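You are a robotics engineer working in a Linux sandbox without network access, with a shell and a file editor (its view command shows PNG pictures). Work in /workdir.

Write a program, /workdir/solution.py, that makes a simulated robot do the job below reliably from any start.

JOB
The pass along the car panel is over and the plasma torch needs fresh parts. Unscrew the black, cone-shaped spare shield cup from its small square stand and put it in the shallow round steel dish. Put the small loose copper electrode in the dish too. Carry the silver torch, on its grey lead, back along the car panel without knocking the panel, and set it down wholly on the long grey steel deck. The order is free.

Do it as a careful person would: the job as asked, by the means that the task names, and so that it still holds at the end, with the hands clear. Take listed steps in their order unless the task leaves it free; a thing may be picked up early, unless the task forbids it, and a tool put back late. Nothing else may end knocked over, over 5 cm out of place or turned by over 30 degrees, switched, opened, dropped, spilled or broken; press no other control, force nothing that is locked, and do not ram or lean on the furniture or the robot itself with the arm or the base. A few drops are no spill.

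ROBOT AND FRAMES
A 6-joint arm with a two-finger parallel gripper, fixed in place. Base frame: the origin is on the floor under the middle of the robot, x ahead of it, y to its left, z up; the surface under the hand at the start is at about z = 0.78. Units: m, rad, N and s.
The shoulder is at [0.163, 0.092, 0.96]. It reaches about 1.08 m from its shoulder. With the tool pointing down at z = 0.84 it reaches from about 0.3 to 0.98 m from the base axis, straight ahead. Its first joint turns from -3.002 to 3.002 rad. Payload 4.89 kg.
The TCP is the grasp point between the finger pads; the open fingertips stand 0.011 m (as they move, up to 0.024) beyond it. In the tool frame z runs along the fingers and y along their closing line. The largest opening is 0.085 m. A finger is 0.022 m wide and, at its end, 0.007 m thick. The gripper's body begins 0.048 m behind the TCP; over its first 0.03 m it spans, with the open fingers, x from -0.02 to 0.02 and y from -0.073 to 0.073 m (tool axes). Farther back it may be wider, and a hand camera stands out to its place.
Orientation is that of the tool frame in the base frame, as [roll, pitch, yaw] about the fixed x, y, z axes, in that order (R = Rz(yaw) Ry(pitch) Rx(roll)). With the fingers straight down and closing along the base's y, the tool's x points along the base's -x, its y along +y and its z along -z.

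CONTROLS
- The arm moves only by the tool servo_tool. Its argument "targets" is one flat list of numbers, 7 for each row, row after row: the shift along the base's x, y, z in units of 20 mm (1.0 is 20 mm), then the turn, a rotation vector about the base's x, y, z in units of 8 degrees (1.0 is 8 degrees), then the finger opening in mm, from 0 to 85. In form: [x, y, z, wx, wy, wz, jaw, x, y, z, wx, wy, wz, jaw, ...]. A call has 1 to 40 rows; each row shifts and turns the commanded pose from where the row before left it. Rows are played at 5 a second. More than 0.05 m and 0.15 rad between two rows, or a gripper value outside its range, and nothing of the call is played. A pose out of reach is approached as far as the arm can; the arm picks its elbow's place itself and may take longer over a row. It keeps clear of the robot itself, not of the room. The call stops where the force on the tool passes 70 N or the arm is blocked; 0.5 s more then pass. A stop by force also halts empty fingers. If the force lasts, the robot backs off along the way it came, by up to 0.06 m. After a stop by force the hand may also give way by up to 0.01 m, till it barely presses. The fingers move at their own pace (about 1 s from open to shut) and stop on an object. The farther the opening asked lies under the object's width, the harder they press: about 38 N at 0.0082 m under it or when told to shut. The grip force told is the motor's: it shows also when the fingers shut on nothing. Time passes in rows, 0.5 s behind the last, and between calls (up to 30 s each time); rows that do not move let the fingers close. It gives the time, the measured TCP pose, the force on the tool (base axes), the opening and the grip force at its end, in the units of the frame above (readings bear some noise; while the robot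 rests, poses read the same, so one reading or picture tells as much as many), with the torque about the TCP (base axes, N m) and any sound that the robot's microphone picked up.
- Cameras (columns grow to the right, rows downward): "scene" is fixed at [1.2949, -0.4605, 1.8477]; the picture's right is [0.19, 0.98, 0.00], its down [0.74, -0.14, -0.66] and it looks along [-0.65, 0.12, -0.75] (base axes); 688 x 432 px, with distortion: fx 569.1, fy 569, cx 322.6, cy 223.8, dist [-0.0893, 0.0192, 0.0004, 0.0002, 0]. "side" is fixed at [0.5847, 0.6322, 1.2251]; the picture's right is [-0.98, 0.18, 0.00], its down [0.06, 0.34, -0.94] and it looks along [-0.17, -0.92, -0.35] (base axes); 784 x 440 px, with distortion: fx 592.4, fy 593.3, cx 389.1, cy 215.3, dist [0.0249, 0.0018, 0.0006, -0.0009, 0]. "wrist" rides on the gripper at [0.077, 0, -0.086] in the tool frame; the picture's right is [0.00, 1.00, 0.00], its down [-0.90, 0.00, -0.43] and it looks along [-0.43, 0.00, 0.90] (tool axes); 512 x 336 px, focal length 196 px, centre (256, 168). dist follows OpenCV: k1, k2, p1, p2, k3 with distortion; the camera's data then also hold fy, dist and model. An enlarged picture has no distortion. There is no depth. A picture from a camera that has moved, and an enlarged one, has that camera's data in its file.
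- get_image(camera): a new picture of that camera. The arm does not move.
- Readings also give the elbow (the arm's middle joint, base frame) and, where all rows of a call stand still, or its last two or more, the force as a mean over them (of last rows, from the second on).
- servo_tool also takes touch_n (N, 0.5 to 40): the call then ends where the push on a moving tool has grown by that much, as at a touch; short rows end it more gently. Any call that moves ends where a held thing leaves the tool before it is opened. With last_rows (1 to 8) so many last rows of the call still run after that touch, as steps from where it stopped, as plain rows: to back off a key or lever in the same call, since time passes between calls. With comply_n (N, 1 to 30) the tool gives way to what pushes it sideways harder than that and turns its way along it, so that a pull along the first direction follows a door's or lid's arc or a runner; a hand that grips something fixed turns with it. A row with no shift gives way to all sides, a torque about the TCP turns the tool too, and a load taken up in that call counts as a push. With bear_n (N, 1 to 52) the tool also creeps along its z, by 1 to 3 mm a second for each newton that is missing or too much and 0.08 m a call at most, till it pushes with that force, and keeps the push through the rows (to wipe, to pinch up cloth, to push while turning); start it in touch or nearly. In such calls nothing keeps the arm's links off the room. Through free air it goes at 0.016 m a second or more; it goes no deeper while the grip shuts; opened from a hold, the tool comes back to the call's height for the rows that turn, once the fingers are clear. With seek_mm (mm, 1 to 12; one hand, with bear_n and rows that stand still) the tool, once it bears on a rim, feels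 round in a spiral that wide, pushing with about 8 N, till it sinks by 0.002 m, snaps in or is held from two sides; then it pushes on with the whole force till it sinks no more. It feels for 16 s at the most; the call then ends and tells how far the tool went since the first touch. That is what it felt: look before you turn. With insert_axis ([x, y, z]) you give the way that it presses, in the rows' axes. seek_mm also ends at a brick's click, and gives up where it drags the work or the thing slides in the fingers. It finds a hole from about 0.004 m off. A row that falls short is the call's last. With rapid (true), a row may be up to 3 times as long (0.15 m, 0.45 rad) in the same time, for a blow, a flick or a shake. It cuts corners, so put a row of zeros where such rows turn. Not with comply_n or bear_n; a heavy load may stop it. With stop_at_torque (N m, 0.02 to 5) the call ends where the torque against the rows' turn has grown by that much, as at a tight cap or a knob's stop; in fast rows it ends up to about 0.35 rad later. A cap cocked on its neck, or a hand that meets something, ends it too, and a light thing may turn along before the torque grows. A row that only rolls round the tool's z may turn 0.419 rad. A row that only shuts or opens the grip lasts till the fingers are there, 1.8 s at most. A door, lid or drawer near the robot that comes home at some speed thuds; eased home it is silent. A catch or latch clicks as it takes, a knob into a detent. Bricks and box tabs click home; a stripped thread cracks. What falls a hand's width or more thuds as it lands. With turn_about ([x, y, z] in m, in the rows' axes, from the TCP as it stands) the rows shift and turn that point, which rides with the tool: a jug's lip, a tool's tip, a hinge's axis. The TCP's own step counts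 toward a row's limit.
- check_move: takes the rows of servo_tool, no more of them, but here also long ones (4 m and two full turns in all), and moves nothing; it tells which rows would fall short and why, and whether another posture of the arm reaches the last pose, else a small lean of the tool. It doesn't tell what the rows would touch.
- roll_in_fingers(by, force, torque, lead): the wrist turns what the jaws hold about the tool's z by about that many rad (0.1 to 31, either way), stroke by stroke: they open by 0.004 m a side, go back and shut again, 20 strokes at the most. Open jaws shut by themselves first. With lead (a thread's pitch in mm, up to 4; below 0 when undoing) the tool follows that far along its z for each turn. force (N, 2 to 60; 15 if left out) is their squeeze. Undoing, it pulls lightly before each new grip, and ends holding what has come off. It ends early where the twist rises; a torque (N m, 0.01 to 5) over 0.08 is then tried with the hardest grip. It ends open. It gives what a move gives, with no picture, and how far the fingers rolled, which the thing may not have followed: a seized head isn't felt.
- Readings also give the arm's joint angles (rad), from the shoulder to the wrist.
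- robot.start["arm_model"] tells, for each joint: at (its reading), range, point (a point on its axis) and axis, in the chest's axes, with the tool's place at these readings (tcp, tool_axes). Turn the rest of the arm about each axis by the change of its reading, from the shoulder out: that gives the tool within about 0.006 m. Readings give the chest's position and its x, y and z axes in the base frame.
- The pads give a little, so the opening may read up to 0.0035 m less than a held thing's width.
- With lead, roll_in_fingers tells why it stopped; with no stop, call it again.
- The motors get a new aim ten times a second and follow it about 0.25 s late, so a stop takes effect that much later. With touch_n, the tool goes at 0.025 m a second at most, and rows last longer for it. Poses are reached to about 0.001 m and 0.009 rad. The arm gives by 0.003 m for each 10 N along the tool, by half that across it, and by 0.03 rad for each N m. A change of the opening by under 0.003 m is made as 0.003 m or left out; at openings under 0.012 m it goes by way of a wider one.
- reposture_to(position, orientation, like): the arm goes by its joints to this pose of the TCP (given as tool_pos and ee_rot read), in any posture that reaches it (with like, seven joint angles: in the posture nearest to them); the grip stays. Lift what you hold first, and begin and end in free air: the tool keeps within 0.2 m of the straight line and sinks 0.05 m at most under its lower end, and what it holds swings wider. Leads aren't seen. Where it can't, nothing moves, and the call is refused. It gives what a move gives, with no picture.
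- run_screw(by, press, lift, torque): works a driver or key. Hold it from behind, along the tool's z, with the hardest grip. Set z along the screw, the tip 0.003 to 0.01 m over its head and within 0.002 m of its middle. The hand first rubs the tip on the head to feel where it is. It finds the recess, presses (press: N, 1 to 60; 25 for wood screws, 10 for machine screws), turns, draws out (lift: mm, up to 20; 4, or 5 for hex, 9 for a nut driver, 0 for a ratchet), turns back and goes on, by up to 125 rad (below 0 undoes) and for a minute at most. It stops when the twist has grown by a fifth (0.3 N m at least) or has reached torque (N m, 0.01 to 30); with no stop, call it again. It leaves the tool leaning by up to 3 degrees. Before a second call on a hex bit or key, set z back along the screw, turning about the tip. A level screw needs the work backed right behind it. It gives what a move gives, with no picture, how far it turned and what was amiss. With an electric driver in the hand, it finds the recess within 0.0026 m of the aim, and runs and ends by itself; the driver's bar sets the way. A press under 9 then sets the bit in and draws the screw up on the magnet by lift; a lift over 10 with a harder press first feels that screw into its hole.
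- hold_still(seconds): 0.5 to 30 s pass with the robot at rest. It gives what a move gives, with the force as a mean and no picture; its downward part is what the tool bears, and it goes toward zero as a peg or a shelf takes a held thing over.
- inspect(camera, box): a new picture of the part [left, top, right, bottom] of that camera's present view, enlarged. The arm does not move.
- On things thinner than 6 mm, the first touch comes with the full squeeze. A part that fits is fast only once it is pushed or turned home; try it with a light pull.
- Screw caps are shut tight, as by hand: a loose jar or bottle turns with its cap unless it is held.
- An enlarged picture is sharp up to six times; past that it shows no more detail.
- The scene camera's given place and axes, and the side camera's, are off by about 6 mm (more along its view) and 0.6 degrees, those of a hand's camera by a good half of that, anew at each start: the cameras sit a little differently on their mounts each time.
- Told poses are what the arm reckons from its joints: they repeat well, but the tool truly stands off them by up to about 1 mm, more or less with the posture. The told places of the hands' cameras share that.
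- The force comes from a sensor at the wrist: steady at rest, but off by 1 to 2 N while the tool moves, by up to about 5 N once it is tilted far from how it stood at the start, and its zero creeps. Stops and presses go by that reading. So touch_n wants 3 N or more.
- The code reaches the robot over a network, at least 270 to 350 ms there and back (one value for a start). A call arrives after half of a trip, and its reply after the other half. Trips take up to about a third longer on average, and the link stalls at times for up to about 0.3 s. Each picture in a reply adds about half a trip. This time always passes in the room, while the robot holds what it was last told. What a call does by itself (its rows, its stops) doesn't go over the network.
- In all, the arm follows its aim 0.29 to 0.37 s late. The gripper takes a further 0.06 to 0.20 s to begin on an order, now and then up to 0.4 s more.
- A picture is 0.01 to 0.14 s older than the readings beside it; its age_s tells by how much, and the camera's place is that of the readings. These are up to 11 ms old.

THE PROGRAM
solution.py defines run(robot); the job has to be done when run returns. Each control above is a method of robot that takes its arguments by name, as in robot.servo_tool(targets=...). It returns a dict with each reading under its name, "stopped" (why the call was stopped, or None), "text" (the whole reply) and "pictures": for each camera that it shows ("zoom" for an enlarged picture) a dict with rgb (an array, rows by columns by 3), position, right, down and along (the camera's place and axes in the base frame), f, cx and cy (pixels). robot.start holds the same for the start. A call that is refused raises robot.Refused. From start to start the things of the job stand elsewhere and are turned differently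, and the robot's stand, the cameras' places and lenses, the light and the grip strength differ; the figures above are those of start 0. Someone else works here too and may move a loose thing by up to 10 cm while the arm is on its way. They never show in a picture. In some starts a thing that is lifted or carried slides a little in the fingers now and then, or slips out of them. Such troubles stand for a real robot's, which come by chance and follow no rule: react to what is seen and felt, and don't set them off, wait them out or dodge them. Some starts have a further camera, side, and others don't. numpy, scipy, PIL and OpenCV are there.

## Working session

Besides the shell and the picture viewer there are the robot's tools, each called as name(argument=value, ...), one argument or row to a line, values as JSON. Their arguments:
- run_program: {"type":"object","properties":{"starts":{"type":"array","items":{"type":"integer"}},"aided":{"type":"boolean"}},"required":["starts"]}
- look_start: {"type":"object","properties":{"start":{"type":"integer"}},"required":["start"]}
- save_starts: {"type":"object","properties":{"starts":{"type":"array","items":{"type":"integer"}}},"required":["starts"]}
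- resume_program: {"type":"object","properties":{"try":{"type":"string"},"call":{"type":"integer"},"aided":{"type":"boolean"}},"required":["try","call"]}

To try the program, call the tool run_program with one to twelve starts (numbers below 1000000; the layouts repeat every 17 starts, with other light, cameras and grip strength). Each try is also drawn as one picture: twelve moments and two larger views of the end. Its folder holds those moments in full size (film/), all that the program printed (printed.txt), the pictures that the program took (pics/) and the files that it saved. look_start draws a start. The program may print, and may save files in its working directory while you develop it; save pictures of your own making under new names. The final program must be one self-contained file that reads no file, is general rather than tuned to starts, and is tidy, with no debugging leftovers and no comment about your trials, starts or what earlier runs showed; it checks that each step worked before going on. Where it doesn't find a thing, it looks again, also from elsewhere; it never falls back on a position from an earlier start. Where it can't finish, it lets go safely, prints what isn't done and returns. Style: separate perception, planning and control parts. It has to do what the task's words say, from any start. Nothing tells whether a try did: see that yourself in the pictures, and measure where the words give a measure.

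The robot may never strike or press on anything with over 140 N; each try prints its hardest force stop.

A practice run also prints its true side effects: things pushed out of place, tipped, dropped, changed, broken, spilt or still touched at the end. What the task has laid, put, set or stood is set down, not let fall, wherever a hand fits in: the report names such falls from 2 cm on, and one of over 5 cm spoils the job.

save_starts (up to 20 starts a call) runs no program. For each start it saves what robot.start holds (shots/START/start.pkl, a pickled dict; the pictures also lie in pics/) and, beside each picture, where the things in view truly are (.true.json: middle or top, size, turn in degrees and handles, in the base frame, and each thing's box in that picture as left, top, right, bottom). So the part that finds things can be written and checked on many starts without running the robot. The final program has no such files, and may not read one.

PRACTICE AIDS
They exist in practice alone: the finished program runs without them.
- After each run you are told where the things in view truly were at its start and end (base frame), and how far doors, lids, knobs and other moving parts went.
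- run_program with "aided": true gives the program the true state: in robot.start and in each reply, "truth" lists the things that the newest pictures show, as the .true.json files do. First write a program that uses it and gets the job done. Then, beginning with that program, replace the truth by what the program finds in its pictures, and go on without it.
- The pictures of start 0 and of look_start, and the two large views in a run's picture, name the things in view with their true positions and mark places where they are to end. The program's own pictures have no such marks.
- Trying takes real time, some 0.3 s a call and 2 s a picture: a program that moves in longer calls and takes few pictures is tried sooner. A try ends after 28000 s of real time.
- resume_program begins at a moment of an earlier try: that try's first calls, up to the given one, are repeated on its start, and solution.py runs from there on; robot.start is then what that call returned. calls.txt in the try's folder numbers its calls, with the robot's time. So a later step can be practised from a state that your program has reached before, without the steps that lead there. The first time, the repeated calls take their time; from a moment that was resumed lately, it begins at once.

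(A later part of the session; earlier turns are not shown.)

```bash
cd /workdir; ls; ls runs | tail -30; wc -l src/*; cat dev/mk.sh; cat runs/018_start34/log.txt | head -200
```

```text
dev
pics
runs
shots
solution.py
src
start0
014_start7
014_start9
015_start22
015_start26
015_start27
015_start28
015_start29
015_start30
015_start31
015_start32
015_start33
015_start5
015_start7
015_start9
016_start28
017_start0
017_start28
017_start4
018_start28
018_start34
018_start35
018_start36
018_start37
018_start38
018_start39
018_start40
018_start41
018_start42
018_start43
018_start45
   58 src/a_head.py
  121 src/b_view.py
  113 src/c_deck.py
  138 src/d_outline.py
  143 src/e_parts.py
  113 src/f_scene.py
  198 src/g_plan.py
  130 src/h_arm.py
  439 src/i_job.py
 1453 total
#!/bin/bash
cd /workdir; cat src/[a-z]_*.py > solution.py; for f in "$@"; do cat dev/$f.py >> solution.py; done; python3 -c "import solution" && rm -rf __pycache__; wc -l solution.py
   0.0 survey
   1.1    . 1  (0.228,0.172,1.1501) h180 [0.4, 0.6, 0.3] tz -0.01 gap 0.0853 0.0 
   7.3    . 26  (0.199,-0.530,1.1498) h100 [0.3, 0.2, 0.8] tz -0.01 gap 0.0853 0.0 
   7.3    pic 1 get_image
  10.2    . 7  (0.281,-0.355,1.1502) h120 [0.4, 0.1, 0.9] tz -0.02 gap 0.0853 0.1 
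  10.2    pic 2 get_image
  13.1    . 7  (0.298,-0.161,1.1504) h140 [0.3, -0.1, 0.7] tz -0.01 gap 0.0853 0.0 
  13.1    pic 3 get_image
  16.5    . 9  (0.224,0.069,1.1505) h165 [0.9, 0.2, 0.8] tz -0.01 gap 0.0853 0.1 
  16.5    pic 4 get_image
  20.1    . 11  (0.020,0.275,1.1498) h-165 [0.7, 0.0, 0.3] tz 0.01 gap 0.0853 0.0 
  20.1    pic 5 get_image
  23.0    . 7  (0.169,0.150,1.1506) h175 [1.1, 0.7, 1.9] tz -0.08 gap 0.0853 0.0 
  23.0    pic 6 get_image
  23.0   fit_deck_edges (-0.002,0.190,0.0000) -45.5 0.7s
  23.0   find_deck (-0.002,0.190,0.0000) -45.5 2.3s
  23.0   find_torch (0.346,-0.527,0.0000) a41 s0.55 err7.5 [true (0.350,-0.500,0.8710) y133.0 t90] 11.4s
  40.5    . 11  (0.427,0.151,1.1508) h-135 [1.1, 0.7, 0.4] tz 0.01 gap 0.0853 0.1 
  41.7    . 1  (0.427,0.151,1.1397) h-136 [0.7, 0.6, -0.1] tz 0.02 gap 0.0853 0.0 
  41.7    pic 7 get_image
  45.1    . 10  (0.158,0.154,1.1394) h-136 [0.4, 0.5, 0.3] tz 0.0 gap 0.0853 0.0 
  45.1    pic 8 get_image
  45.1   fit_deck_edges (-0.002,0.193,0.0000) -45.5 0.9s
  45.1   find_dish (0.049,0.170,0.0000) a0 s0.62 err7.5 [true (0.042,0.168,0.8010) y-135.0 t0] 0.2s
  45.1   find_cup (0.245,0.175,0.8320) up s0.70 err6.2 [true (0.240,0.172,0.8400) y135.0 t0] 0.9s
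  45.1   find_stand (0.246,0.176,0.0000) a46 s0.77 err7.6 [true (0.240,0.172,0.7970) y135.0 t0] 0.0s
  45.1   find_electrode (0.481,0.179,0.7860) a12 s0.50 err11.1 [true (0.472,0.173,0.7850) y-92.0 t2] 0.0s
  45.1   find_clutter (133, 4) 0.1s
  45.1 move_electrode
  45.1   plan_electrode_grasp (0.481,0.179,0.8055) h192 0.0s
  51.1    . 12  (0.481,0.179,1.1396) h-168 [0.6, -0.2, 0.7] tz 0.01 gap 0.0853 0.0 
  53.7    . 8  (0.482,0.180,0.9198) h-168 [1.0, 0.3, 0.4] tz 0.01 gap 0.0853 0.1 
  53.7    pic 9 inspect
  53.7   find_electrode (0.478,0.173,0.7860) a-1 s0.97 err5.8 [true (0.472,0.173,0.7850) y-92.0 t2] 0.0s
  53.7   plan_electrode_grasp (0.478,0.173,0.8055) h179 0.0s
  56.3    . 2  (0.478,0.172,0.9200) h179 [1.0, 0.5, 1.0] tz 0.0 gap 0.04 0.1 
  60.9    . 4 {'touch_n': 6} (0.478,0.173,0.8311) h179 [1.0, -0.2, 0.6] tz 0.0 gap 0.04 0.0 
  60.9    pic 10 inspect
  60.9   find_electrode (0.477,0.172,0.7860) a-1 s0.99 err4.9 [true (0.472,0.173,0.7850) y-92.0 t2] 0.0s
  63.4    . 1 {'touch_n': 5} (0.477,0.173,0.8052) h179 [0.1, 0.3, 1.4] tz 0.02 gap 0.04 0.0 
  65.8    . 3  (0.477,0.173,0.8052) h179 [0.13, 0.29, 1.09] tz 0.0 gap 0.0127 41.5 
  65.8 put_in_dish
  65.8   plan_drop (0.080,0.187,0.8185) h524 0.0s
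  69.6    . 14  (0.477,0.173,0.9154) h179 [0.3, 0.1, 0.1] tz 0.0 gap 0.0125 42.5 
  71.2    . 3  (0.477,0.173,0.9157) h164 [1.0, 0.1, -0.2] tz -0.01 gap 0.0125 41.8 
  73.2    . 5  (0.427,0.175,0.9155) h163 [0.4, 0.2, 0.1] tz -0.01 gap 0.0125 42.5 
  75.2    . 5  (0.378,0.177,0.9158) h164 [0.4, 0.1, 0.5] tz 0.02 gap 0.0125 42.0 
  77.1    . 5  (0.328,0.180,0.9156) h164 [1.2, -0.3, -0.1] tz 0.02 gap 0.0125 41.3 
  79.1    . 5  (0.278,0.182,0.9152) h163 [0.4, -0.1, 0.6] tz 0.0 gap 0.0125 41.6 
  81.2    . 5  (0.228,0.185,0.9157) h164 [0.5, 0.1, 0.4] tz 0.0 gap 0.0125 41.5 
  83.1    . 5  (0.178,0.187,0.9161) h164 [1.1, -0.5, 0.4] tz 0.01 gap 0.0125 41.8 
  85.1    . 5  (0.128,0.190,0.8858) h163 [0.6, -0.3, 0.5] tz 0.0 gap 0.0125 41.4 
  86.9    . 4  (0.088,0.191,0.8607) h163 [0.7, 0.0, -0.1] tz 0.01 gap 0.0125 41.8 
  86.9    pic 11 get_image
  86.9   find_dish (0.046,0.167,0.0000) a0 s0.53 err4.1 [true (0.042,0.168,0.8010) y-135.0 t0] 0.0s
  86.9   plan_drop (0.077,0.184,0.8185) h163 0.0s
  88.8    . 2  (0.078,0.185,0.8603) h163 [0.7, 0.1, -0.3] tz 0.0 gap 0.0125 42.1 
  92.9    . 17 {'touch_n': 4} (0.077,0.185,0.8191) h163 [0.5, 0.2, 0.3] tz 0.01 gap 0.0125 42.1 ["stopped in row 16: the force on the tool changed by as much as was asked; the commanded pose now lies on the row's line, as far al"]
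  94.8    . 3  (0.077,0.185,0.8192) h163 [0.58, 0.09, 0.11] tz 0.02 gap 0.0288 0.0 
  97.5    . 9  (0.077,0.185,0.9601) h164 [0.4, 0.2, 0.1] tz 0.0 gap 0.0288 0.0 
  99.9    . 3  (0.077,0.185,0.9599) h164 [0.57, 0.15, 0.13] tz 0.0 gap 0.0848 0.0 
  99.9 check_dish
 101.1    . 1  (0.081,0.186,0.9597) h164 [-0.1, 0.0, -0.1] tz 0.02 gap 0.0848 0.1 
 101.1    pic 12 get_image
 101.1   find_dish (0.046,0.165,0.0000) a0 s0.62 err5.1 [true (0.042,0.168,0.8010) y-135.0 t0] 0.0s
 101.1    pic 13 inspect
 101.1   find_electrode (0.079,0.181,0.7990) a-17 s0.88 err5.1 [true (0.074,0.184,0.7990) y-107.0 t2] 0.0s
 101.1 move_cup
 101.1 locate_cup
 104.3    . 6  (0.246,0.175,0.9596) h-177 [0.4, -0.1, 0.3] tz 0.0 gap 0.0848 0.1 
 105.8    . 2  (0.245,0.175,0.9201) h-177 [0.5, -0.2, 0.8] tz 0.02 gap 0.0848 0.1 
 105.8    pic 14 inspect
 105.8   find_cup (0.243,0.171,0.8320) up s0.67 err3.6 [true (0.240,0.172,0.8400) y135.0 t0] 0.2s
 105.8   find_stand (0.243,0.171,0.0000) a46 s0.71 err3.6 [true (0.240,0.172,0.7970) y135.0 t0] 0.0s
 112.6    . 25  (0.245,0.175,0.9201) h3 [0.1, 0.3, 0.0] tz 0.01 gap 0.0848 0.1 
 112.6    pic 15 inspect
 112.6   find_cup (0.238,0.175,0.8320) up s0.66 err2.9 [true (0.240,0.172,0.8400) y135.0 t0] 0.1s
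 112.6   find_stand (0.238,0.175,0.0000) a44 s0.70 err2.9 [true (0.240,0.172,0.7970) y135.0 t0] 0.0s
 112.6 grip_cup
 115.1    . 1  (0.241,0.173,0.9203) h3 [0.4, 0.0, 0.2] tz 0.01 gap 0.072 0.1 
 119.6    . 4 {'touch_n': 6} (0.241,0.173,0.8325) h3 [0.3, -0.6, 1.0] tz 0.01 gap 0.072 0.0 
 121.0    . 2  (0.241,0.173,0.8325) h3 [0.35, -0.39, 1.13] tz 0.02 gap 0.072 0.1 
 121.0    pic 16 get_image
 121.0   find_cup (0.245,0.181,0.8320) up s0.40 err10.3 [true (0.240,0.172,0.8400) y135.0 t0] 0.2s
 124.1    . 3  (0.241,0.173,0.8327) h3 [0.19, 0.08, 1.36] tz 0.01 gap 0.0491 40.8 
 126.7    . 8 {'bear_n': 40} (0.241,0.174,0.8294) h4 [-4.65, 2.81, 30.67] tz 0.3 gap 0.0491 40.5 
 131.2    . 18 {'bear_n': 40} (0.242,0.172,0.8304) h-69 [-7.6, 0.0, 40.8] tz -0.05 gap 0.0491 40.2 
 133.0    . 4  (0.242,0.172,0.8305) h-69 [2.17, -1.67, 3.67] tz 0.01 gap 0.0491 39.0 
 134.8    . 4  (0.241,0.172,0.8303) h-69 [0.81, -0.83, 0.58] tz 0.01 gap 0.0491 38.5 
 136.8    . 3  (0.241,0.172,0.8305) h-69 [0.13, 0.34, 0.49] tz 0.01 gap 0.0724 0.1 
 137.9    . 1  (0.241,0.172,0.8442) h-69 [0.0, 0.2, -0.2] tz -0.02 gap 0.0724 0.0 
 137.9 grip_cup
 146.7    . 39  (0.241,0.172,0.8443) h3 [0.6, 0.1, 0.7] tz 0.0 gap 0.0724 0.1 
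 148.2    . 1 {'touch_n': 6} (0.241,0.173,0.8323) h3 [0.5, -0.4, 0.6] tz 0.01 gap 0.072 0.1 
 149.6    . 2  (0.241,0.173,0.8323) h3 [0.55, -0.33, 0.61] tz 0.01 gap 0.072 0.1 
 149.6    pic 17 get_image
 149.6   find_cup (0.244,0.181,0.8320) up s0.43 err9.5 [true (0.240,0.172,0.8410) y61.0 t0] 0.2s
 152.7    . 3  (0.241,0.173,0.8324) h3 [0.31, -0.23, 0.59] tz 0.01 gap 0.0496 41.7 
 155.2    . 8 {'bear_n': 6} (0.241,0.173,0.8324) h3 [-0.83, -0.02, 5.56] tz 0.01 gap 0.0496 41.3 
 160.0    . 19 {'bear_n': 6} (0.242,0.174,0.8336) h-65 [3.3, 0.1, 6.6] tz -0.04 gap 0.0496 40.7 
 161.8    . 4  (0.241,0.173,0.8335) h-65 [1.49, -1.24, 1.3] tz 0.0 gap 0.0496 40.9 
 161.8 comes_off
 163.6    . 4  (0.240,0.173,0.8469) h-65 [0.7, -0.3, -1.4] tz -0.01 gap 0.0496 41.3 
 165.2    . 3  (0.240,0.173,0.8468) h-65 [0.75, -0.21, -1.28] tz -0.01 gap 0.0496 40.8 
 166.8    . 3  (0.241,0.173,0.8706) h-65 [0.7, -0.8, -1.1] tz 0.0 gap 0.0496 41.3 
 168.5    . 4  (0.203,0.186,0.8689) h-65 [0.5, -0.5, -0.6] tz 0.0 gap 0.0496 41.2 
 168.5    pic 18 get_image
 168.5   find_stand (0.241,0.177,0.0000) a46 s0.68 err3.4 [true (0.240,0.174,0.7970) y137.0 t0] 0.0s
 168.5 put_in_dish
 168.5   plan_drop (0.029,0.162,0.8235) h-35 0.0s
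 171.1    . 5  (0.203,0.186,0.8692) h-35 [0.6, 0.4, -0.7] tz 0.0 gap 0.0496 41.0 
 173.2    . 5  (0.154,0.180,0.8718) h-35 [0.6, 0.1, 0.0] tz 0.0 gap 0.0372 1.1 ['stopped in row 5: the held thing left the tool; the commanded pose is now the measured one']
 173.2 PRINT While trying to put the cup in the dish: the hand stopped in row 5: the held thing left the tool; the commanded pose is now the measured one.
 173.2 let_go
 178.7    . 23 {'touch_n': 5} (0.154,0.180,0.8051) h-35 [0.3, -0.2, 0.6] tz 0.02 gap 0.0 33.9 
 180.7    . 3  (0.154,0.180,0.8051) h-35 [0.44, -0.33, 0.74] tz 0.02 gap 0.016 0.1 
 183.3    . 8  (0.153,0.180,0.9199) h-35 [0.0, 0.5, 0.0] tz -0.01 gap 0.016 0.1 
 185.9    . 3  (0.153,0.180,0.9208) h-35 [-0.08, -0.05, -0.04] tz -0.01 gap 0.0848 0.1 
 185.9 move_cup
 185.9 locate_cup
 185.9 search cup
 187.5    . 3  (0.154,0.180,0.9995) h-35 [0.7, -0.2, -0.3] tz 0.0 gap 0.0848 0.0 
 187.5    pic 19 get_image
 187.5   find_cup None 0.5s
 190.6    . 6  (0.153,0.180,1.1399) h-35 [0.7, 0.3, 0.0] tz -0.01 gap 0.0848 0.1 
 194.4    . 14  (0.428,0.155,1.1396) h-135 [-0.1, 0.1, 0.5] tz -0.01 gap 0.0848 0.1 
 194.4    pic 20 get_image
 197.9    . 10  (0.157,0.157,1.1397) h-135 [0.4, -0.2, 0.2] tz 0.01 gap 0.0848 0.0 
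 197.9    pic 21 get_image
 197.9   find_cup None 0.9s
 200.8    . 3  (0.098,0.157,1.1397) h-136 [0.5, -0.3, 0.3] tz 0.0 gap 0.0848 0.1 
 202.6    . 4  (0.097,0.157,1.0403) h-135 [0.4, -0.2, 0.2] tz 0.02 gap 0.0848 0.1 
 202.6    pic 22 get_image
 205.5    . 7  (0.277,0.156,1.0406) h-135 [0.4, 0.3, 0.8] tz 0.01 gap 0.0848 0.1 
 205.5    pic 23 get_image
 208.4    . 7  (0.457,0.154,1.0406) h-135 [-0.1, 0.0, 0.0] tz 0.02 gap 0.0848 0.1 
 208.4    pic 24 get_image
 210.8    . 5  (0.581,0.132,1.0406) h-136 [1.0, 0.1, 0.3] tz 0.01 gap 0.0848 0.0 
 210.8    pic 25 get_image
 217.3    . 25  (0.559,0.186,1.0400) h45 [-0.4, 0.0, 0.3] tz 0.0 gap 0.0848 0.0 
 217.3    pic 26 get_image
 219.6    . 4  (0.458,0.225,1.0403) h45 [0.1, 0.0, 0.3] tz 0.01 gap 0.0848 0.0 
 219.6    pic 27 get_image
 222.5    . 7  (0.277,0.225,1.0398) h44 [0.5, 0.0, 0.5] tz 0.01 gap 0.0848 0.1 
 222.5    pic 28 get_image
 225.3    . 7  (0.098,0.228,1.0401) h45 [0.6, -0.2, 0.2] tz 0.01 gap 0.0848 0.0 
 225.3    pic 29 get_image
 225.3   find_cup None 2.3s
 225.3 PRINT While trying to put the cup in the dish: the cup is not seen on the deck.
 225.3 let_go
 229.7    . 3  (0.098,0.228,1.0402) h45 [0.3, -0.39, 0.24] tz 0.0 gap 0.0848 0.2 
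 231.5    . 4  (0.098,0.228,1.1002) h45 [-0.2, -0.1, 0.2] tz 0.0 gap 0.0848 0.1 
 233.1    . 3  (0.098,0.228,1.1002) h45 [-0.25, -0.02, 0.12] tz -0.01 gap 0.0848 0.1 
 233.1 move_cup
 233.1 locate_cup
 233.1 search cup
 233.1    pic 30 get_image
 233.1   find_cup None 0.5s
 235.5    . 2  (0.098,0.228,1.1403) h45 [0.5, 0.1, -0.1] tz -0.01 gap 0.0848 0.1 
 241.4    . 25  (0.426,0.153,1.1400) h-136 [0.3, 0.3, -0.5] tz 0.01 gap 0.0848 0.1 
 241.4    pic 31 get_image
 244.9    . 10  (0.157,0.157,1.1397) h-136 [0.3, -0.1, 0.0] tz -0.01 gap 0.0848 0.0 
 244.9    pic 32 get_image
 244.9   find_cup None 0.9s
 247.9    . 3  (0.097,0.158,1.1396) h-136 [0.1, 0.1, 0.1] tz 0.01 gap 0.0848 0.0 
 249.7    . 4  (0.097,0.157,1.0409) h-136 [0.3, 0.4, -0.2] tz 0.03 gap 0.0848 0.0 
 249.7    pic 33 get_image
 252.6    . 7  (0.278,0.155,1.0404) h-135 [1.0, -0.1, 0.0] tz 0.01 gap 0.0848 0.0 
 252.6    pic 34 get_image
 255.5    . 7  (0.457,0.155,1.0410) h-135 [0.2, 0.1, -0.2] tz 0.02 gap 0.0848 0.1 
 255.5    pic 35 get_image
 257.9    . 5  (0.581,0.131,1.0397) h-136 [-0.1, -0.3, -0.4] tz 0.01 gap 0.0848 0.0 
 257.9    pic 36 get_image
 264.4    . 25  (0.558,0.186,1.0405) h45 [0.3, -0.5, 0.1] tz 0.0 gap 0.0848 0.1 
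 264.4    pic 37 get_image
 266.7    . 4  (0.458,0.224,1.0408) h45 [0.6, 0.0, 0.4] tz 0.02 gap 0.0848 0.0 
 266.7    pic 38 get_image
 269.6    . 7  (0.278,0.225,1.0403) h44 [0.5, -0.2, 0.3] tz 0.02 gap 0.0848 0.0 
 269.6    pic 39 get_image
 272.4    . 7  (0.098,0.228,1.0405) h45 [0.3, -0.4, 0.2] tz 0.0 gap 0.0848 0.1 
 272.4    pic 40 get_image
 272.4   find_cup None 2.9s
 272.4 PRINT While trying to put the cup in the dish: the cup is not seen on the deck.
 272.4 let_go
 277.4    . 3  (0.098,0.228,1.0404) h45 [0.44, -0.36, 0.13] tz 0.01 gap 0.0848 0.0 
 279.2    . 4  (0.098,0.228,1.1006) h45 [1.1, 0.2, 0.5] tz -0.02 gap 0.0848 0.0 
 280.8    . 3  (0.098,0.228,1.1005) h45 [1.01, -0.06, 0.33] tz 0.01 gap 0.0848 0.0 
 280.8 move_cup
 280.8 locate_cup
 280.8 search cup
 280.8    pic 41 get_image
 280.8   find_cup None 0.6s
 283.2    . 2  (0.097,0.228,1.1403) h45 [0.8, 0.4, -0.2] tz -0.01 gap 0.0848 0.1 
 289.2    . 25  (0.429,0.155,1.1397) h-135 [0.5, 0.6, -0.2] tz 0.01 gap 0.0848 0.0 
 289.2    pic 42 get_image
 292.7    . 10  (0.157,0.158,1.1397) h-136 [0.3, 0.0, -0.1] tz 0.01 gap 0.0848 0.1 
 292.7    pic 43 get_image
 292.7   find_cup None 1.0s
 295.8    . 3  (0.097,0.157,1.1401) h-135 [1.2, -0.3, -0.1] tz 0.01 gap 0.0848 0.1 
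 297.5    . 4  (0.097,0.157,1.0399) h-135 [0.1, -0.1, 0.2] tz 0.02 gap 0.0848 0.2 
```

```bash
cd /workdir; cat src/a_head.py src/b_view.py src/c_deck.py
```

```text
"""Unscrew the spare shield cup, put it and the electrode in the dish, and bring the torch to the deck."""
import itertools
from dataclasses import dataclass
from functools import cached_property

import cv2
import numpy as np
from scipy.optimize import minimize
from scipy.spatial.transform import Rotation

# ---------------------------------------------------------------------------------------------
# Shapes of the things and of the hand (m)
# ---------------------------------------------------------------------------------------------
UP = np.array([0.0, 0.0, 1.0])
DECK_Z, DECK_WIDTH, DECK_LENGTH = 0.78, 0.39, 0.9  # the length is that of the part in use
DISH_RIM_R, DISH_RIM_Z = 0.074, DECK_Z + 0.04
DISH_FLOOR_R, DISH_FLOOR_Z = 0.0635, DECK_Z + 0.013
STAND_SIDE, STAND_TOP_Z, STAND_PEG_Z = 0.07, DECK_Z + 0.022, DECK_Z + 0.034
CUP_R, CUP_SKIRT, CUP_NECK, CUP_HEIGHT = 0.025, 0.02, 0.064, 0.075
CUP_NECK_R, CUP_TIP_R = 0.0088, 0.0043
ELECTRODE_R, ELECTRODE_LENGTH = 0.006, 0.024
# The torch is measured from the middle of the grip block on its post, forward along its barrel.
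BLOCK_LENGTH, BLOCK_WIDTH, BLOCK_TOP_Z = 0.044, 0.036, DECK_Z + 0.182
POST_LENGTH, POST_WIDTH = 0.031, 0.022
TORCH_R, BARREL_R, BARREL_Z = 0.0295, 0.023, DECK_Z + 0.029
TORCH_REAR, SILVER_REAR, SILVER_FRONT, TORCH_NOSE = -0.09, -0.017, 0.102, 0.171
FINGER_WIDTH, FINGERTIP, PALM = 0.022, 0.024, 0.048


class Setback(Exception):
    """A step did not work; the text tells what was seen or felt."""


class Collision(Exception):
    """The hand ran into something where the way was thought free."""


def direction(angle):
    """Level unit vector at this angle from the base's x."""
    return np.array([np.cos(angle), np.sin(angle), 0.0])


def bearing(vector):
    return float(np.arctan2(vector[1], vector[0]))


def wrap(angle, period=2 * np.pi):
    return (angle + period / 2) % period - period / 2


def at_height(point, z):
    return np.array([point[0], point[1], z])


def level_distance(a, b):
    return float(np.hypot(a[0] - b[0], a[1] - b[1]))


# ---------------------------------------------------------------------------------------------
# Perception: pictures
# ---------------------------------------------------------------------------------------------
def sample(image, pixels):
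    """The image's values at a two-dimensional array of pixels."""
    pixels = pixels.astype(np.float32)
    return cv2.remap(image, pixels[..., 0], pixels[..., 1], cv2.INTER_LINEAR, borderMode=cv2.BORDER_REPLICATE)


class Grid:
    """A level raster about a centre; its columns run along `angle`, its rows a quarter turn on."""

    def __init__(self, centre, half, step, angle=0.0):
        self.centre, self.step, self.angle = at_height(centre, 0.0), step, angle
        self.axes = np.array([direction(angle), direction(angle + np.pi / 2)])
        self.middle = np.round(np.broadcast_to(half, 2) / step).astype(int)
        self.xs, self.ys = (np.arange(-n, n + 1) * step for n in self.middle)
        self.shape = (len(self.ys), len(self.xs))

    def points(self, z):
        return self.centre + self.xs[None, :, None] * self.axes[0] + self.ys[:, None, None] * self.axes[1] + z * UP

    def point(self, column, row, z=0.0):
        return self.centre + (np.array([column, row]) - self.middle) * self.step @ self.axes + z * UP

    def cells(self, points):
        """Column and row, with fractions, of points in the base frame."""
        return (np.asarray(points) - self.centre) @ self.axes.T / self.step + self.middle


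class View:
    """One picture with its camera.

    `hand` gives the downward slopes of the view from which on the hand hides it, at the sides and in
    the middle, and the sideways slope at which that middle ends.
    """

    def __init__(self, picture, hand=None):
        self.position = np.array(picture["position"], float)
        self.axes = np.array([picture["right"], picture["down"], picture["along"]], float)
        self.focal = np.array([picture["f"], picture.get("fy", picture["f"])], float)
        self.centre = np.array([picture["cx"], picture["cy"]], float) - 0.5
        self.dist = np.array(picture.get("dist", np.zeros(5)), float)
        self.hand = hand
        rgb = np.asarray(picture["rgb"], np.float32)
        self.size = np.array(rgb.shape[1::-1])
        self.rgb = cv2.GaussianBlur(rgb * self._white_balance(rgb), (0, 0), 0.7)
        self.grey = self.rgb.mean(2)
        self.light = np.log(self.grey + 12)
        self._plans = {}

    @staticmethod
    def _white_balance(rgb):
        pixels = rgb[::3, ::3].reshape(-1, 3)
        pixels = pixels[(pixels.min(1) > 45) & (pixels.max(1) < 235)]
        if len(pixels) < 50:
            return np.ones(3, np.float32)
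        return 1 / np.median(pixels / pixels.mean(1, keepdims=True), axis=0)

    def project(self, points):
        """Pixels of these points, and whether each is in the picture and not behind the hand."""
        local = (np.asarray(points, float) - self.position) @ self.axes.T
        depth = np.maximum(local[..., 2], 1e-3)
        x, y = local[..., 0] / depth, local[..., 1] / depth
        r2 = x * x + y * y
        seen = (local[..., 2] > 0.02) & (r2 < 3.0)
        if self.dist.any():
            k1, k2, p1, p2, k3 = self.dist
            seen &= r2 < 1.2
            gain = 1 + r2 * (k1 + r2 * (k2 + r2 * k3))
            x, y = x * gain + 2 * p1 * x * y + p2 * (r2 + 2 * x * x), y * gain + p1 * (r2 + 2 * y * y) + 2 * p2 * x * y
        pixels = np.clip(np.stack([x, y], -1) * self.focal + self.centre, -1e4, 1e4)
        return pixels, seen & self.shows(pixels)

    def shows(self, pixels):
        inside = np.all((pixels >= 1) & (pixels <= self.size - 2), -1)
        if self.hand is None:
            return inside
        sides, middle, width = self.hand
        slopes = (pixels - self.centre) / self.focal
        return inside & (slopes[..., 1] < np.where(np.abs(slopes[..., 0]) < width, middle, sides))

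    def on_level(self, pixels, z):
        """Where the rays through these pixels meet the level z."""
        matrix = np.array([[self.focal[0], 0, self.centre[0]], [0, self.focal[1], self.centre[1]], [0, 0, 1]])
        slopes = cv2.undistortPoints(np.asarray(pixels, float).reshape(-1, 1, 2), matrix, self.dist)[:, 0]
        rays = slopes @ self.axes[:2] + self.axes[2]
        return self.position + rays * (z - self.position[2]) / np.minimum(rays[:, 2:], -1e-3)

    def pixel_size(self, point):
        return float(np.linalg.norm(point - self.position) / self.focal[0])

    def plan(self, image, grid, z):
        """An image of this view as seen from straight above on the level z, and where it is known."""
        pixels, seen = self.project(grid.points(z))
        shrink = grid.step / self.pixel_size(at_height(grid.centre, z))
        if shrink > 1.3:
            image = cv2.GaussianBlur(image, (0, 0), 0.4 * shrink)
        return sample(image, pixels), seen

    def slopes(self, grid, z):
        """Change of log brightness per cell of the plan, as complex numbers, and where it is known."""
        key = (grid, z)
        if key not in self._plans:
            light, seen = self.plan(self.light, grid, z)
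            light = cv2.GaussianBlur(light, (0, 0), 0.7)
            slope = cv2.Sobel(light, cv2.CV_32F, 1, 0) / 8 + 1j * cv2.Sobel(light, cv2.CV_32F, 0, 1) / 8
            seen = cv2.erode(seen.astype(np.uint8), np.ones((3, 3), np.uint8)).astype(bool)
            self._plans[key] = (slope * seen, seen)
        return self._plans[key]

    @cached_property
    def copper(self):
        """0 to 1 for each pixel: orange, but not the yellow of brass."""
        red, green, blue = (self.rgb[..., i] for i in range(3))
        warmth = (red - blue) / (red + blue + 25)
        redness = (red - green) / np.maximum(red - blue, 1)
        bright = np.clip((red - 0.45 * np.median(self.grey)) / 15, 0, 1)
        return np.clip((warmth - 0.10) / 0.10, 0, 1) * np.clip((redness - 0.30) / 0.15, 0, 1) * bright


# ---------------------------------------------------------------------------------------------
# Perception: the deck
# ---------------------------------------------------------------------------------------------
@dataclass
class Deck:
    """The deck's top. `end` is the middle of the end by the robot; `angle` runs from there along it."""
    end: np.ndarray
    angle: float

    @property
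    def along(self):
        return direction(self.angle)

    @property
    def across(self):
        return direction(self.angle + np.pi / 2)

    def point(self, along, across, z=DECK_Z):
        return at_height(self.end + along * self.along + across * self.across, z)

    def margin(self, points):
        """How far inside the deck's edges these points are."""
        offset = np.asarray(points) - self.end
        along, across = offset @ self.along, offset @ self.across
        return np.minimum(np.minimum(along, DECK_LENGTH - along), DECK_WIDTH / 2 - np.abs(across))


def plain_grey(views, grid):
    """From -1 to 1 for each cell at deck height: how plain and grey the views find it (0: unseen)."""
    total, count = np.zeros(grid.shape), np.zeros(grid.shape)
    for view in views:
        slope, seen = view.slopes(grid, DECK_Z)
        colour, _ = view.plan(view.rgb, grid, DECK_Z)
        rough = cv2.blur((np.abs(slope) > 0.045).astype(np.float32), (7, 7))
        tint = cv2.blur(np.ptp(colour, axis=2) / (colour.mean(2) + 20), (5, 5))
        total += seen * np.where((rough < 0.08) & (tint < 0.13), 1.0, -1.5)
        count += seen
    return np.clip(total / np.maximum(count, 1), -1, 1).astype(np.float32)


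def level_edges(views, grid):
    """Edges at deck height as complex numbers up to 1: positive across the grid's x, negative along it."""
    slopes, seen = zip(*(view.slopes(grid, DECK_Z) for view in views))
    return sum(slope ** 2 / (np.abs(slope) ** 2 + 0.025 ** 2) for slope in slopes) / np.maximum(sum(seen), 1)


def find_deck(views):
    """The plain grey strip between two long straight edges that are the deck's width apart, or None."""
    grid = Grid([0.55, 0.0], 0.9, 0.006)
    plain, edges = (np.pad(plan[1:-1, 1:-1], 1) for plan in (plain_grey(views, grid), level_edges(views, grid)))
    half, length = round(DECK_WIDTH / 2 / grid.step), round(0.7 / grid.step)
    best, deck = 0.25, None
    for angle in np.radians(np.arange(180)):
        turned = Grid(grid.centre, 0.9, grid.step, angle)
        cells = grid.cells(turned.points(0.0))
        inside = cv2.blur(sample(plain, cells), (length, 2 * half - 5))
        parallel = np.maximum(-(edges * np.exp(-2j * angle)).real - 0.7 * np.abs(edges), 0) / 0.3
        lines = cv2.blur(sample(parallel.astype(np.float32), cells), (length, 1))
        lines = cv2.dilate(lines - cv2.blur(lines, (1, 15)), np.ones((3, 1)))
        scores = (inside > 0.1) * (np.minimum(np.roll(lines, half, 0), np.roll(lines, -half, 0)) + 0.2 * inside)
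        if scores.max() > best:
            middle = turned.point(*np.unravel_index(scores.argmax(), scores.shape)[::-1])
            outward = bearing(middle) + wrap(angle - bearing(middle), np.pi)
            best, deck = scores.max(), Deck(middle - 0.5 * direction(outward), outward)
    return deck and fit_deck_edges(views, deck)


def fit_deck_edges(views, deck):
    """The deck, shifted and turned onto the long edges and the end that the views show."""
    fits = []
    for angle in deck.angle + np.radians(np.arange(-3, 3.1, 0.5)):
        grid = Grid(deck.point(0.3, 0), (0.6, DECK_WIDTH / 2 + 0.04), 0.003, angle)
        edges, width = level_edges(views, grid).real, round(DECK_WIDTH / grid.step)
        rows = np.convolve(-edges[:, np.abs(grid.xs - 0.1) < 0.37].mean(1), [1, 2, 1], "same")
        pairs = rows[:-width] + rows[width:]
        row = int(pairs.argmax())
        column = int(edges[row + 3:row + width - 2, grid.xs < -0.05].mean(0).argmax())
        fits.append((pairs[row], Deck(grid.point(column, row + width / 2), angle)))
    return max(fits, key=lambda fit: fit[0])[1]


def stands_out(view, grid, on_deck):
    """Where a view differs from the deck's smooth shading, and where it shows the deck's level."""
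    light, seen = view.plan(view.light, grid, DECK_Z)
    colour, _ = view.plan(view.rgb, grid, DECK_Z)
    seen &= on_deck
    x, y = np.meshgrid(grid.xs, grid.ys)
    terms = np.stack([x ** i * y ** j for i in range(4) for j in range(4 - i)], -1)
    rest = light - np.median(light[seen]) if seen.any() else light
    for limit in (0.5, 0.35, 0.25):
        plain = seen & (np.abs(rest) < limit)
        rest = light - terms @ np.linalg.lstsq(terms[plain], light[plain], rcond=None)[0]
    return (np.abs(rest) > 0.25) | (np.ptp(colour, axis=2) > 0.3 * (colour.mean(2) + 20)), seen


def find_clutter(views, deck, known):
    """Discs (x, y, radius, top) over whatever stands on the deck apart from the known discs."""
    grid = Grid(deck.point(DECK_LENGTH / 2, 0), (DECK_LENGTH / 2, DECK_WIDTH / 2), 0.005, deck.angle)
    points = grid.points(DECK_Z)
    on_deck = deck.margin(points) > 0.012
    odd, count = np.zeros(grid.shape), np.zeros(grid.shape)
    for view in views:
        differs, seen = stands_out(view, grid, on_deck)
        odd, count = odd + (differs & seen), count + seen
    taken = odd > 0.6 * count
    for x, y, radius in known:
        taken &= np.hypot(points[..., 0] - x, points[..., 1] - y) > radius
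    taken = cv2.morphologyEx(taken.astype(np.uint8), cv2.MORPH_CLOSE, np.ones((3, 3), np.uint8))
    _, labels, stats, _ = cv2.connectedComponentsWithStats(taken)
    taken &= stats[labels, cv2.CC_STAT_AREA] >= 10
    bulky = cv2.dilate(cv2.erode(taken, np.ones((5, 5), np.uint8)), np.ones((9, 9), np.uint8))
    sizes = np.where(bulky[taken > 0, None], [0.01, DECK_Z + 0.07], [0.003, DECK_Z + 0.02])
    return np.column_stack([points[taken > 0, :2], sizes])
```

```bash
cd /workdir; cat src/d_outline.py src/e_parts.py
```

```text
# ---------------------------------------------------------------------------------------------
# Perception: things known by their level outlines (dish, stand, torch)
# ---------------------------------------------------------------------------------------------
COPPER, STEP, EDGE = 0, 1, 2


@dataclass
class Outline:
    """Points at the height z in a thing's own frame, with normals, as complex numbers.

    `kind` is what shows there: an EDGE, a STEP to brighter along the normal, or COPPER.
    """
    points: np.ndarray
    normals: np.ndarray
    z: float
    kind: int

    @classmethod
    def circle(cls, radius, z):
        normals = np.exp(1j * np.arange(0, 2 * np.pi, 0.002 / radius))
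        return cls(radius * normals, normals, z, EDGE)

    @classmethod
    def mirrored(cls, lines, z, kind):
        """Lines through corners (x, y), brighter on their right, and their mirror images about the x axis."""
        pairs = [(complex(*a), complex(*b)) for corners in lines for a, b in zip(corners, corners[1:])]
        points = [np.linspace(a, b, max(2, int(abs(b - a) / 0.002))) for a, b in pairs]
        normals = np.concatenate([np.full(len(p), -1j * (b - a) / abs(b - a)) for p, (a, b) in zip(points, pairs)])
        points = np.concatenate(points)
        return cls(np.append(points, points.conj()), np.append(normals, normals.conj()), z, kind)

    def evidence(self, view, grid):
        slope, known = view.slopes(grid, self.z)
        if self.kind == COPPER:
            return known * cv2.dilate(view.plan(view.copper, grid, self.z)[0], np.ones((3, 3))) + 0j, known
        return (slope / np.hypot(np.abs(slope), 0.04)) ** self.kind, known

    def kernels(self, step, turn):
        """The outline drawn in cells: the evidence it expects, and its bare weight."""
        cells = self.points * np.exp(1j * turn) / step
        half = int(np.abs(cells).max()) + 2
        x, y = cells.real + half, cells.imag + half
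        expected, bare = np.zeros((2 * half + 1,) * 2, complex), np.zeros((2 * half + 1,) * 2)
        for column, row in itertools.product((x.astype(int), x.astype(int) + 1), (y.astype(int), y.astype(int) + 1)):
            share = (1 - np.abs(x - column)) * (1 - np.abs(y - row)) / len(cells)
            np.add.at(expected, (row, column), share * (self.normals * np.exp(1j * turn)) ** self.kind)
            np.add.at(bare, (row, column), share)
        return expected, bare


@dataclass
class Sighting:
    centre: np.ndarray
    angle: float
    score: float


def correlate(image, kernel):
    return cv2.filter2D(image.astype(np.float32), -1, kernel.astype(np.float32), borderType=cv2.BORDER_CONSTANT)


def outline_scores(views, outline, grid, angles):
    """For each angle and cell: how well the views bear the outline out, up to 1."""
    evidence, seen = (sum(maps) for maps in zip(*(outline.evidence(view, grid) for view in views)))
    scores = []
    for angle in angles:
        expected, bare = outline.kernels(grid.step, angle - grid.angle)
        agreement = correlate(evidence.real, expected.real) + correlate(evidence.imag, expected.imag)
        scores.append(agreement / np.maximum(correlate(seen, bare), 0.3 + 0.4 * len(views)))
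    return np.array(scores)


def match(views, outlines, near, reach, angles=(0.0,), step=0.003, allowed=None):
    """The best place and angle for the outlines within `reach` of `near`."""
    size = max(np.abs(outline.points).max() for outline in outlines)
    grid = Grid(near, reach + size + 3 * step, step)
    inside = np.hypot(*np.meshgrid(grid.xs, grid.ys)) <= reach
    if allowed:
        inside &= allowed(grid.points(DECK_Z))
    scores = sum(outline_scores(views, outline, grid, angles) for outline in outlines) / len(outlines)
    scores = np.where(inside, scores, -1)
    index, row, column = np.unravel_index(scores.argmax(), scores.shape)
    return Sighting(grid.point(column, row), float(angles[index]), float(scores.max()))


def box_corners(rear, front, width):
    return [(rear, 0), (rear, width / 2), (front, width / 2), (front, 0)]


def handle_outlines(z):
    """The bright tops of the torch's grip block and of its post."""
    rear, front = -BLOCK_LENGTH / 2, BLOCK_LENGTH / 2
    block = box_corners(rear, front, BLOCK_WIDTH)[:3] + [(front, POST_WIDTH / 2)]
    post = box_corners(front, front + POST_LENGTH, POST_WIDTH)[1:]
    return [Outline.mirrored([block], z, STEP), Outline.mirrored([post], z, STEP)]


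DISH_OUTLINES = [Outline.circle(DISH_RIM_R, DISH_RIM_Z), Outline.circle(DISH_FLOOR_R, DISH_FLOOR_Z)]
STAND_OUTLINES = [Outline.mirrored([box_corners(-STAND_SIDE / 2, STAND_SIDE / 2, STAND_SIDE)], STAND_TOP_Z, EDGE)]
BARREL_OUTLINES = [
    Outline.mirrored([[(SILVER_REAR, BARREL_R), (SILVER_FRONT, BARREL_R)]], BARREL_Z, STEP),
    Outline.mirrored([[(SILVER_REAR, 0), (SILVER_REAR, 0.017)], [(SILVER_FRONT, 0.017), (SILVER_FRONT, 0)]],
                     BARREL_Z + 0.015, STEP),
    Outline.mirrored([[(TORCH_NOSE - 0.007, 0.002), (TORCH_NOSE, 0.002)]], BARREL_Z, COPPER)]


def find_dish(views, deck, near, reach):
    rough = match(views, DISH_OUTLINES, near, reach, allowed=lambda points: deck.margin(points) > 0)
    if rough.score < 0.38:
        return None
    return match(views, DISH_OUTLINES, rough.centre, 0.005, step=0.0015)


def find_stand(views, near, reach):
    rough = match(views, STAND_OUTLINES, near, reach, np.radians(np.arange(0, 90, 6)))
    if rough.score < 0.45:
        return None
    return match(views, STAND_OUTLINES, rough.centre, 0.005, rough.angle + np.radians(np.arange(-4, 5, 2)), 0.0015)


def find_torch(views, near, reach):
    """The upright torch: the middle of its grip block, and the way its nose points."""
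    outlines = handle_outlines(BLOCK_TOP_Z) + BARREL_OUTLINES
    rough = match(views, outlines, near, reach, np.radians(np.arange(0, 360, 4)), 0.004)
    if rough.score < 0.42:
        return None
    return match(views, outlines, rough.centre, 0.008, rough.angle + np.radians(np.arange(-4, 4.1, 1)), 0.002)


def find_block(view, near, angle, heights):
    """The top of the torch's grip block close to `near`, at that one of the heights at which it fits best."""
    fits = []
    for z in heights:
        fit = match([view], handle_outlines(z), near, 0.018, angle + np.radians([-4, 0, 4]), 0.001)
        fits.append(Sighting(at_height(fit.centre, z), fit.angle, fit.score))
    return max((fit for fit in fits if fit.score > 0.55), key=lambda fit: fit.score, default=None)


# ---------------------------------------------------------------------------------------------
# Perception: the cup and the electrode
# ---------------------------------------------------------------------------------------------
@dataclass
class Cup:
    mouth: np.ndarray
    axis: np.ndarray
    score: float = 0.0

    BODY = ((0.0, CUP_R), (CUP_SKIRT, CUP_R), (CUP_NECK, CUP_NECK_R))
    TIP = ((CUP_NECK, CUP_NECK_R), (CUP_HEIGHT, CUP_TIP_R))

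    @classmethod
    def lying(cls, centre, angle, floor):
        """On its cone's side, with the tip toward `angle`."""
        slant = np.arctan2(CUP_R - CUP_NECK_R, CUP_NECK - CUP_SKIRT)
        axis = np.cos(slant) * direction(angle) - np.sin(slant) * UP
        return cls(at_height(centre, floor + CUP_R * np.cos(slant)) - CUP_SKIRT * axis, axis)

    @property
    def upright(self):
        return self.axis[2] > 0.9

    @property
    def centre(self):
        return self.mouth + 0.4 * CUP_HEIGHT * self.axis

    def silhouette(self, view, profile):
        """The convex outline, in pixels, of rings of the cup given by height and radius."""
        first = np.cross(self.axis, [1.0, 0.0, 0.0] if self.upright else UP)
        first /= np.linalg.norm(first)
        turns = np.linspace(0, 2 * np.pi, 40, endpoint=False)[:, None]
        ring = np.cos(turns) * first + np.sin(turns) * np.cross(self.axis, first)
        points = np.concatenate([self.mouth + height * self.axis + radius * ring for height, radius in profile])
        return cv2.convexHull(view.project(points)[0].astype(np.float32))[:, 0]


def edge_contrast(view, image, polygon, blur):
    """At the visible points all round a convex polygon: the image just outside less the image just inside."""
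    closed = np.vstack([polygon, polygon[:1]])
    run = np.concatenate([[0], np.cumsum(np.linalg.norm(np.diff(closed, axis=0), axis=1))])
    marks = np.linspace(0, run[-1], 60, endpoint=False)
    points = np.stack([np.interp(marks, run, closed[:, i]) for i in (0, 1)], 1)
    tangents = np.roll(points, -1, 0) - np.roll(points, 1, 0)
    normals = tangents[:, ::-1] * [1, -1] / (np.linalg.norm(tangents, axis=1, keepdims=True) + 1e-9)
    values = sample(image, points + np.array([0.33, 0.67, 1.0, -0.33, -0.67, -1.0])[:, None, None] * blur * normals)
    return (values[:3].mean(0) - values[3:].mean(0))[view.shows(points)]


def cup_score(views, cup, blur):
    """Up to 1: a dark cone against lighter ground, and a copper tip."""
    body, tip = [], []
    for view in views:
        if view.project(cup.centre)[1]:
            pixels = max(2.0, blur / view.pixel_size(cup.centre))
            body.extend(np.tanh(edge_contrast(view, view.light, cup.silhouette(view, Cup.BODY), pixels) / 0.5))
            tip.extend(-edge_contrast(view, view.copper, cup.silhouette(view, Cup.TIP), pixels))
    return (0.65 * np.sum(body) + 0.35 * np.sum(tip)) / max(len(body), 20 + 25 * len(views))


def settle_cup(views, cup, floor, blur):
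    """The cup, moved (and turned, if it lies) to where it fits the views best."""
    def moved(x):
        if cup.upright:
            place = cup.mouth + [x[0] * blur, x[1] * blur, 0]
            return Cup(at_height(place, cup.mouth[2]), UP)
        place = cup.mouth + CUP_SKIRT * cup.axis + [x[0] * blur, x[1] * blur, 0]
        return Cup.lying(place, bearing(cup.axis) + 30 * x[2] * blur, floor(cup.centre))

    size = 2 if cup.upright else 3
    fit = minimize(lambda x: -cup_score(views, moved(x), blur), np.zeros(size), method="Nelder-Mead",
                   options={"initial_simplex": np.vstack([np.zeros(size), np.eye(size)]), "xatol": 0.03, "fatol": 1})
    best = moved(fit.x)
    best.score = -fit.fun
    return best


def dark_spots(views, deck, near, reach):
    """Up to five places over the deck that all views find dark."""
    grid = Grid(near, reach + 0.03, 0.004)
    total, count = np.zeros(grid.shape, np.float32), np.zeros(grid.shape, np.float32)
    for view in views:
        grey, seen = view.plan(view.grey, grid, DECK_Z + 0.03)
        ground = seen & (deck.margin(grid.points(DECK_Z)) > 0)
        if ground.any():
            total += seen * np.clip(1 - grey / np.percentile(grey[ground], 65), 0, 1)
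            count += seen
    dark = cv2.GaussianBlur(total / np.maximum(count, 1), (0, 0), 2.0)
    dark[(deck.margin(grid.points(DECK_Z)) < 0.01) | (np.hypot(*np.meshgrid(grid.xs, grid.ys)) > reach)] = 0
    peaks = np.argwhere((dark == cv2.dilate(dark, np.ones((9, 9), np.uint8))) & (dark > 0.3))
    return [grid.point(column, row) for row, column in sorted(peaks, key=lambda p: -dark[tuple(p)])[:5]]


def find_cup(views, deck, near, reach, floor):
    """The cup, standing or lying on the height that `floor` gives for its place, or None."""
    guesses = []
    for spot in dark_spots(views, deck, near, reach):
        guesses.append(Cup(at_height(spot, floor(spot)), UP))
        lying = [Cup.lying(spot, angle, floor(spot)) for angle in np.radians(np.arange(0, 360, 20))]
        guesses.append(max(lying, key=lambda cup: cup_score(views, cup, 0.008)))
    cups = [settle_cup(views, settle_cup(views, cup, floor, 0.008), floor, 0.002) for cup in guesses]
    return max((cup for cup in cups if cup.score > (0.3 if cup.upright else 0.38)),
               key=lambda cup: cup.score + 0.08 * cup.upright, default=None)


def copper_pieces(view, floor, tips):
    """Copper patches of about the electrode's size, apart from the tips of these (cup, margin) pairs."""
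    mask = (view.copper > 0.35).astype(np.uint8)
    for cup, margin in tips:
        if (cup.centre - view.position) @ view.axes[2] > CUP_HEIGHT:
            wider = ((CUP_NECK - 0.6 * margin, CUP_NECK_R + margin), (CUP_HEIGHT + 0.6 * margin, CUP_TIP_R + margin))
            cv2.fillConvexPoly(mask, np.round(cup.silhouette(view, wider)).astype(np.int32), 0)
    bridge = int(np.clip(0.005 * view.focal[0] / (view.position[2] - DECK_Z), 2, 30)) | 1
    mask = cv2.morphologyEx(mask, cv2.MORPH_CLOSE, np.ones((bridge, bridge), np.uint8))
    pieces = []
    for contour in cv2.findContours(mask, cv2.RETR_EXTERNAL, cv2.CHAIN_APPROX_SIMPLE)[0]:
        corners = (contour + np.array([[0.5, 0.5], [0.5, -0.5], [-0.5, 0.5], [-0.5, -0.5]])).reshape(-1, 2)
        hull = cv2.convexHull(corners.astype(np.float32))[:, 0]
        if cv2.contourArea(hull) < 5 or not view.shows(hull.mean(0)):
            continue
        z = floor(view.on_level(hull.mean(0), DECK_Z + 2 * ELECTRODE_R)[0]) + ELECTRODE_R
        shape = cv2.moments((view.on_level(hull, z)[:, :2] * 1000).astype(np.float32))
        size = shape["m00"] / (2e6 * ELECTRODE_R * ELECTRODE_LENGTH)
        if 0.15 < size < 2.5:
            centre = np.array([shape["m10"] / shape["m00"] / 1000, shape["m01"] / shape["m00"] / 1000, z])
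            angle = np.arctan2(2 * shape["mu11"], shape["mu20"] - shape["mu02"]) / 2
            pieces.append(Sighting(centre, float(angle), min(size, 1 / size)))
    return pieces


def find_electrode(views, pieces):
    """Of (view, copper piece) pairs, the piece that the views agree on, as the nearest view shows it."""
    best = None
    for _, piece in pieces:
        alike = {view: other for view, other in pieces if level_distance(piece.centre, other.centre) < 0.02}
        witnesses = sum(bool(view.project(piece.centre)[1]) for view in views)
        score = sum(other.score for other in alike.values()) / max(witnesses, (len(views) + 1) / 2)
        if best is None or score > best.score:
            nearest = alike[min(alike, key=lambda view: view.pixel_size(piece.centre) / alike[view].score)]
            best = Sighting(nearest.centre, nearest.angle, score)
    return best
```

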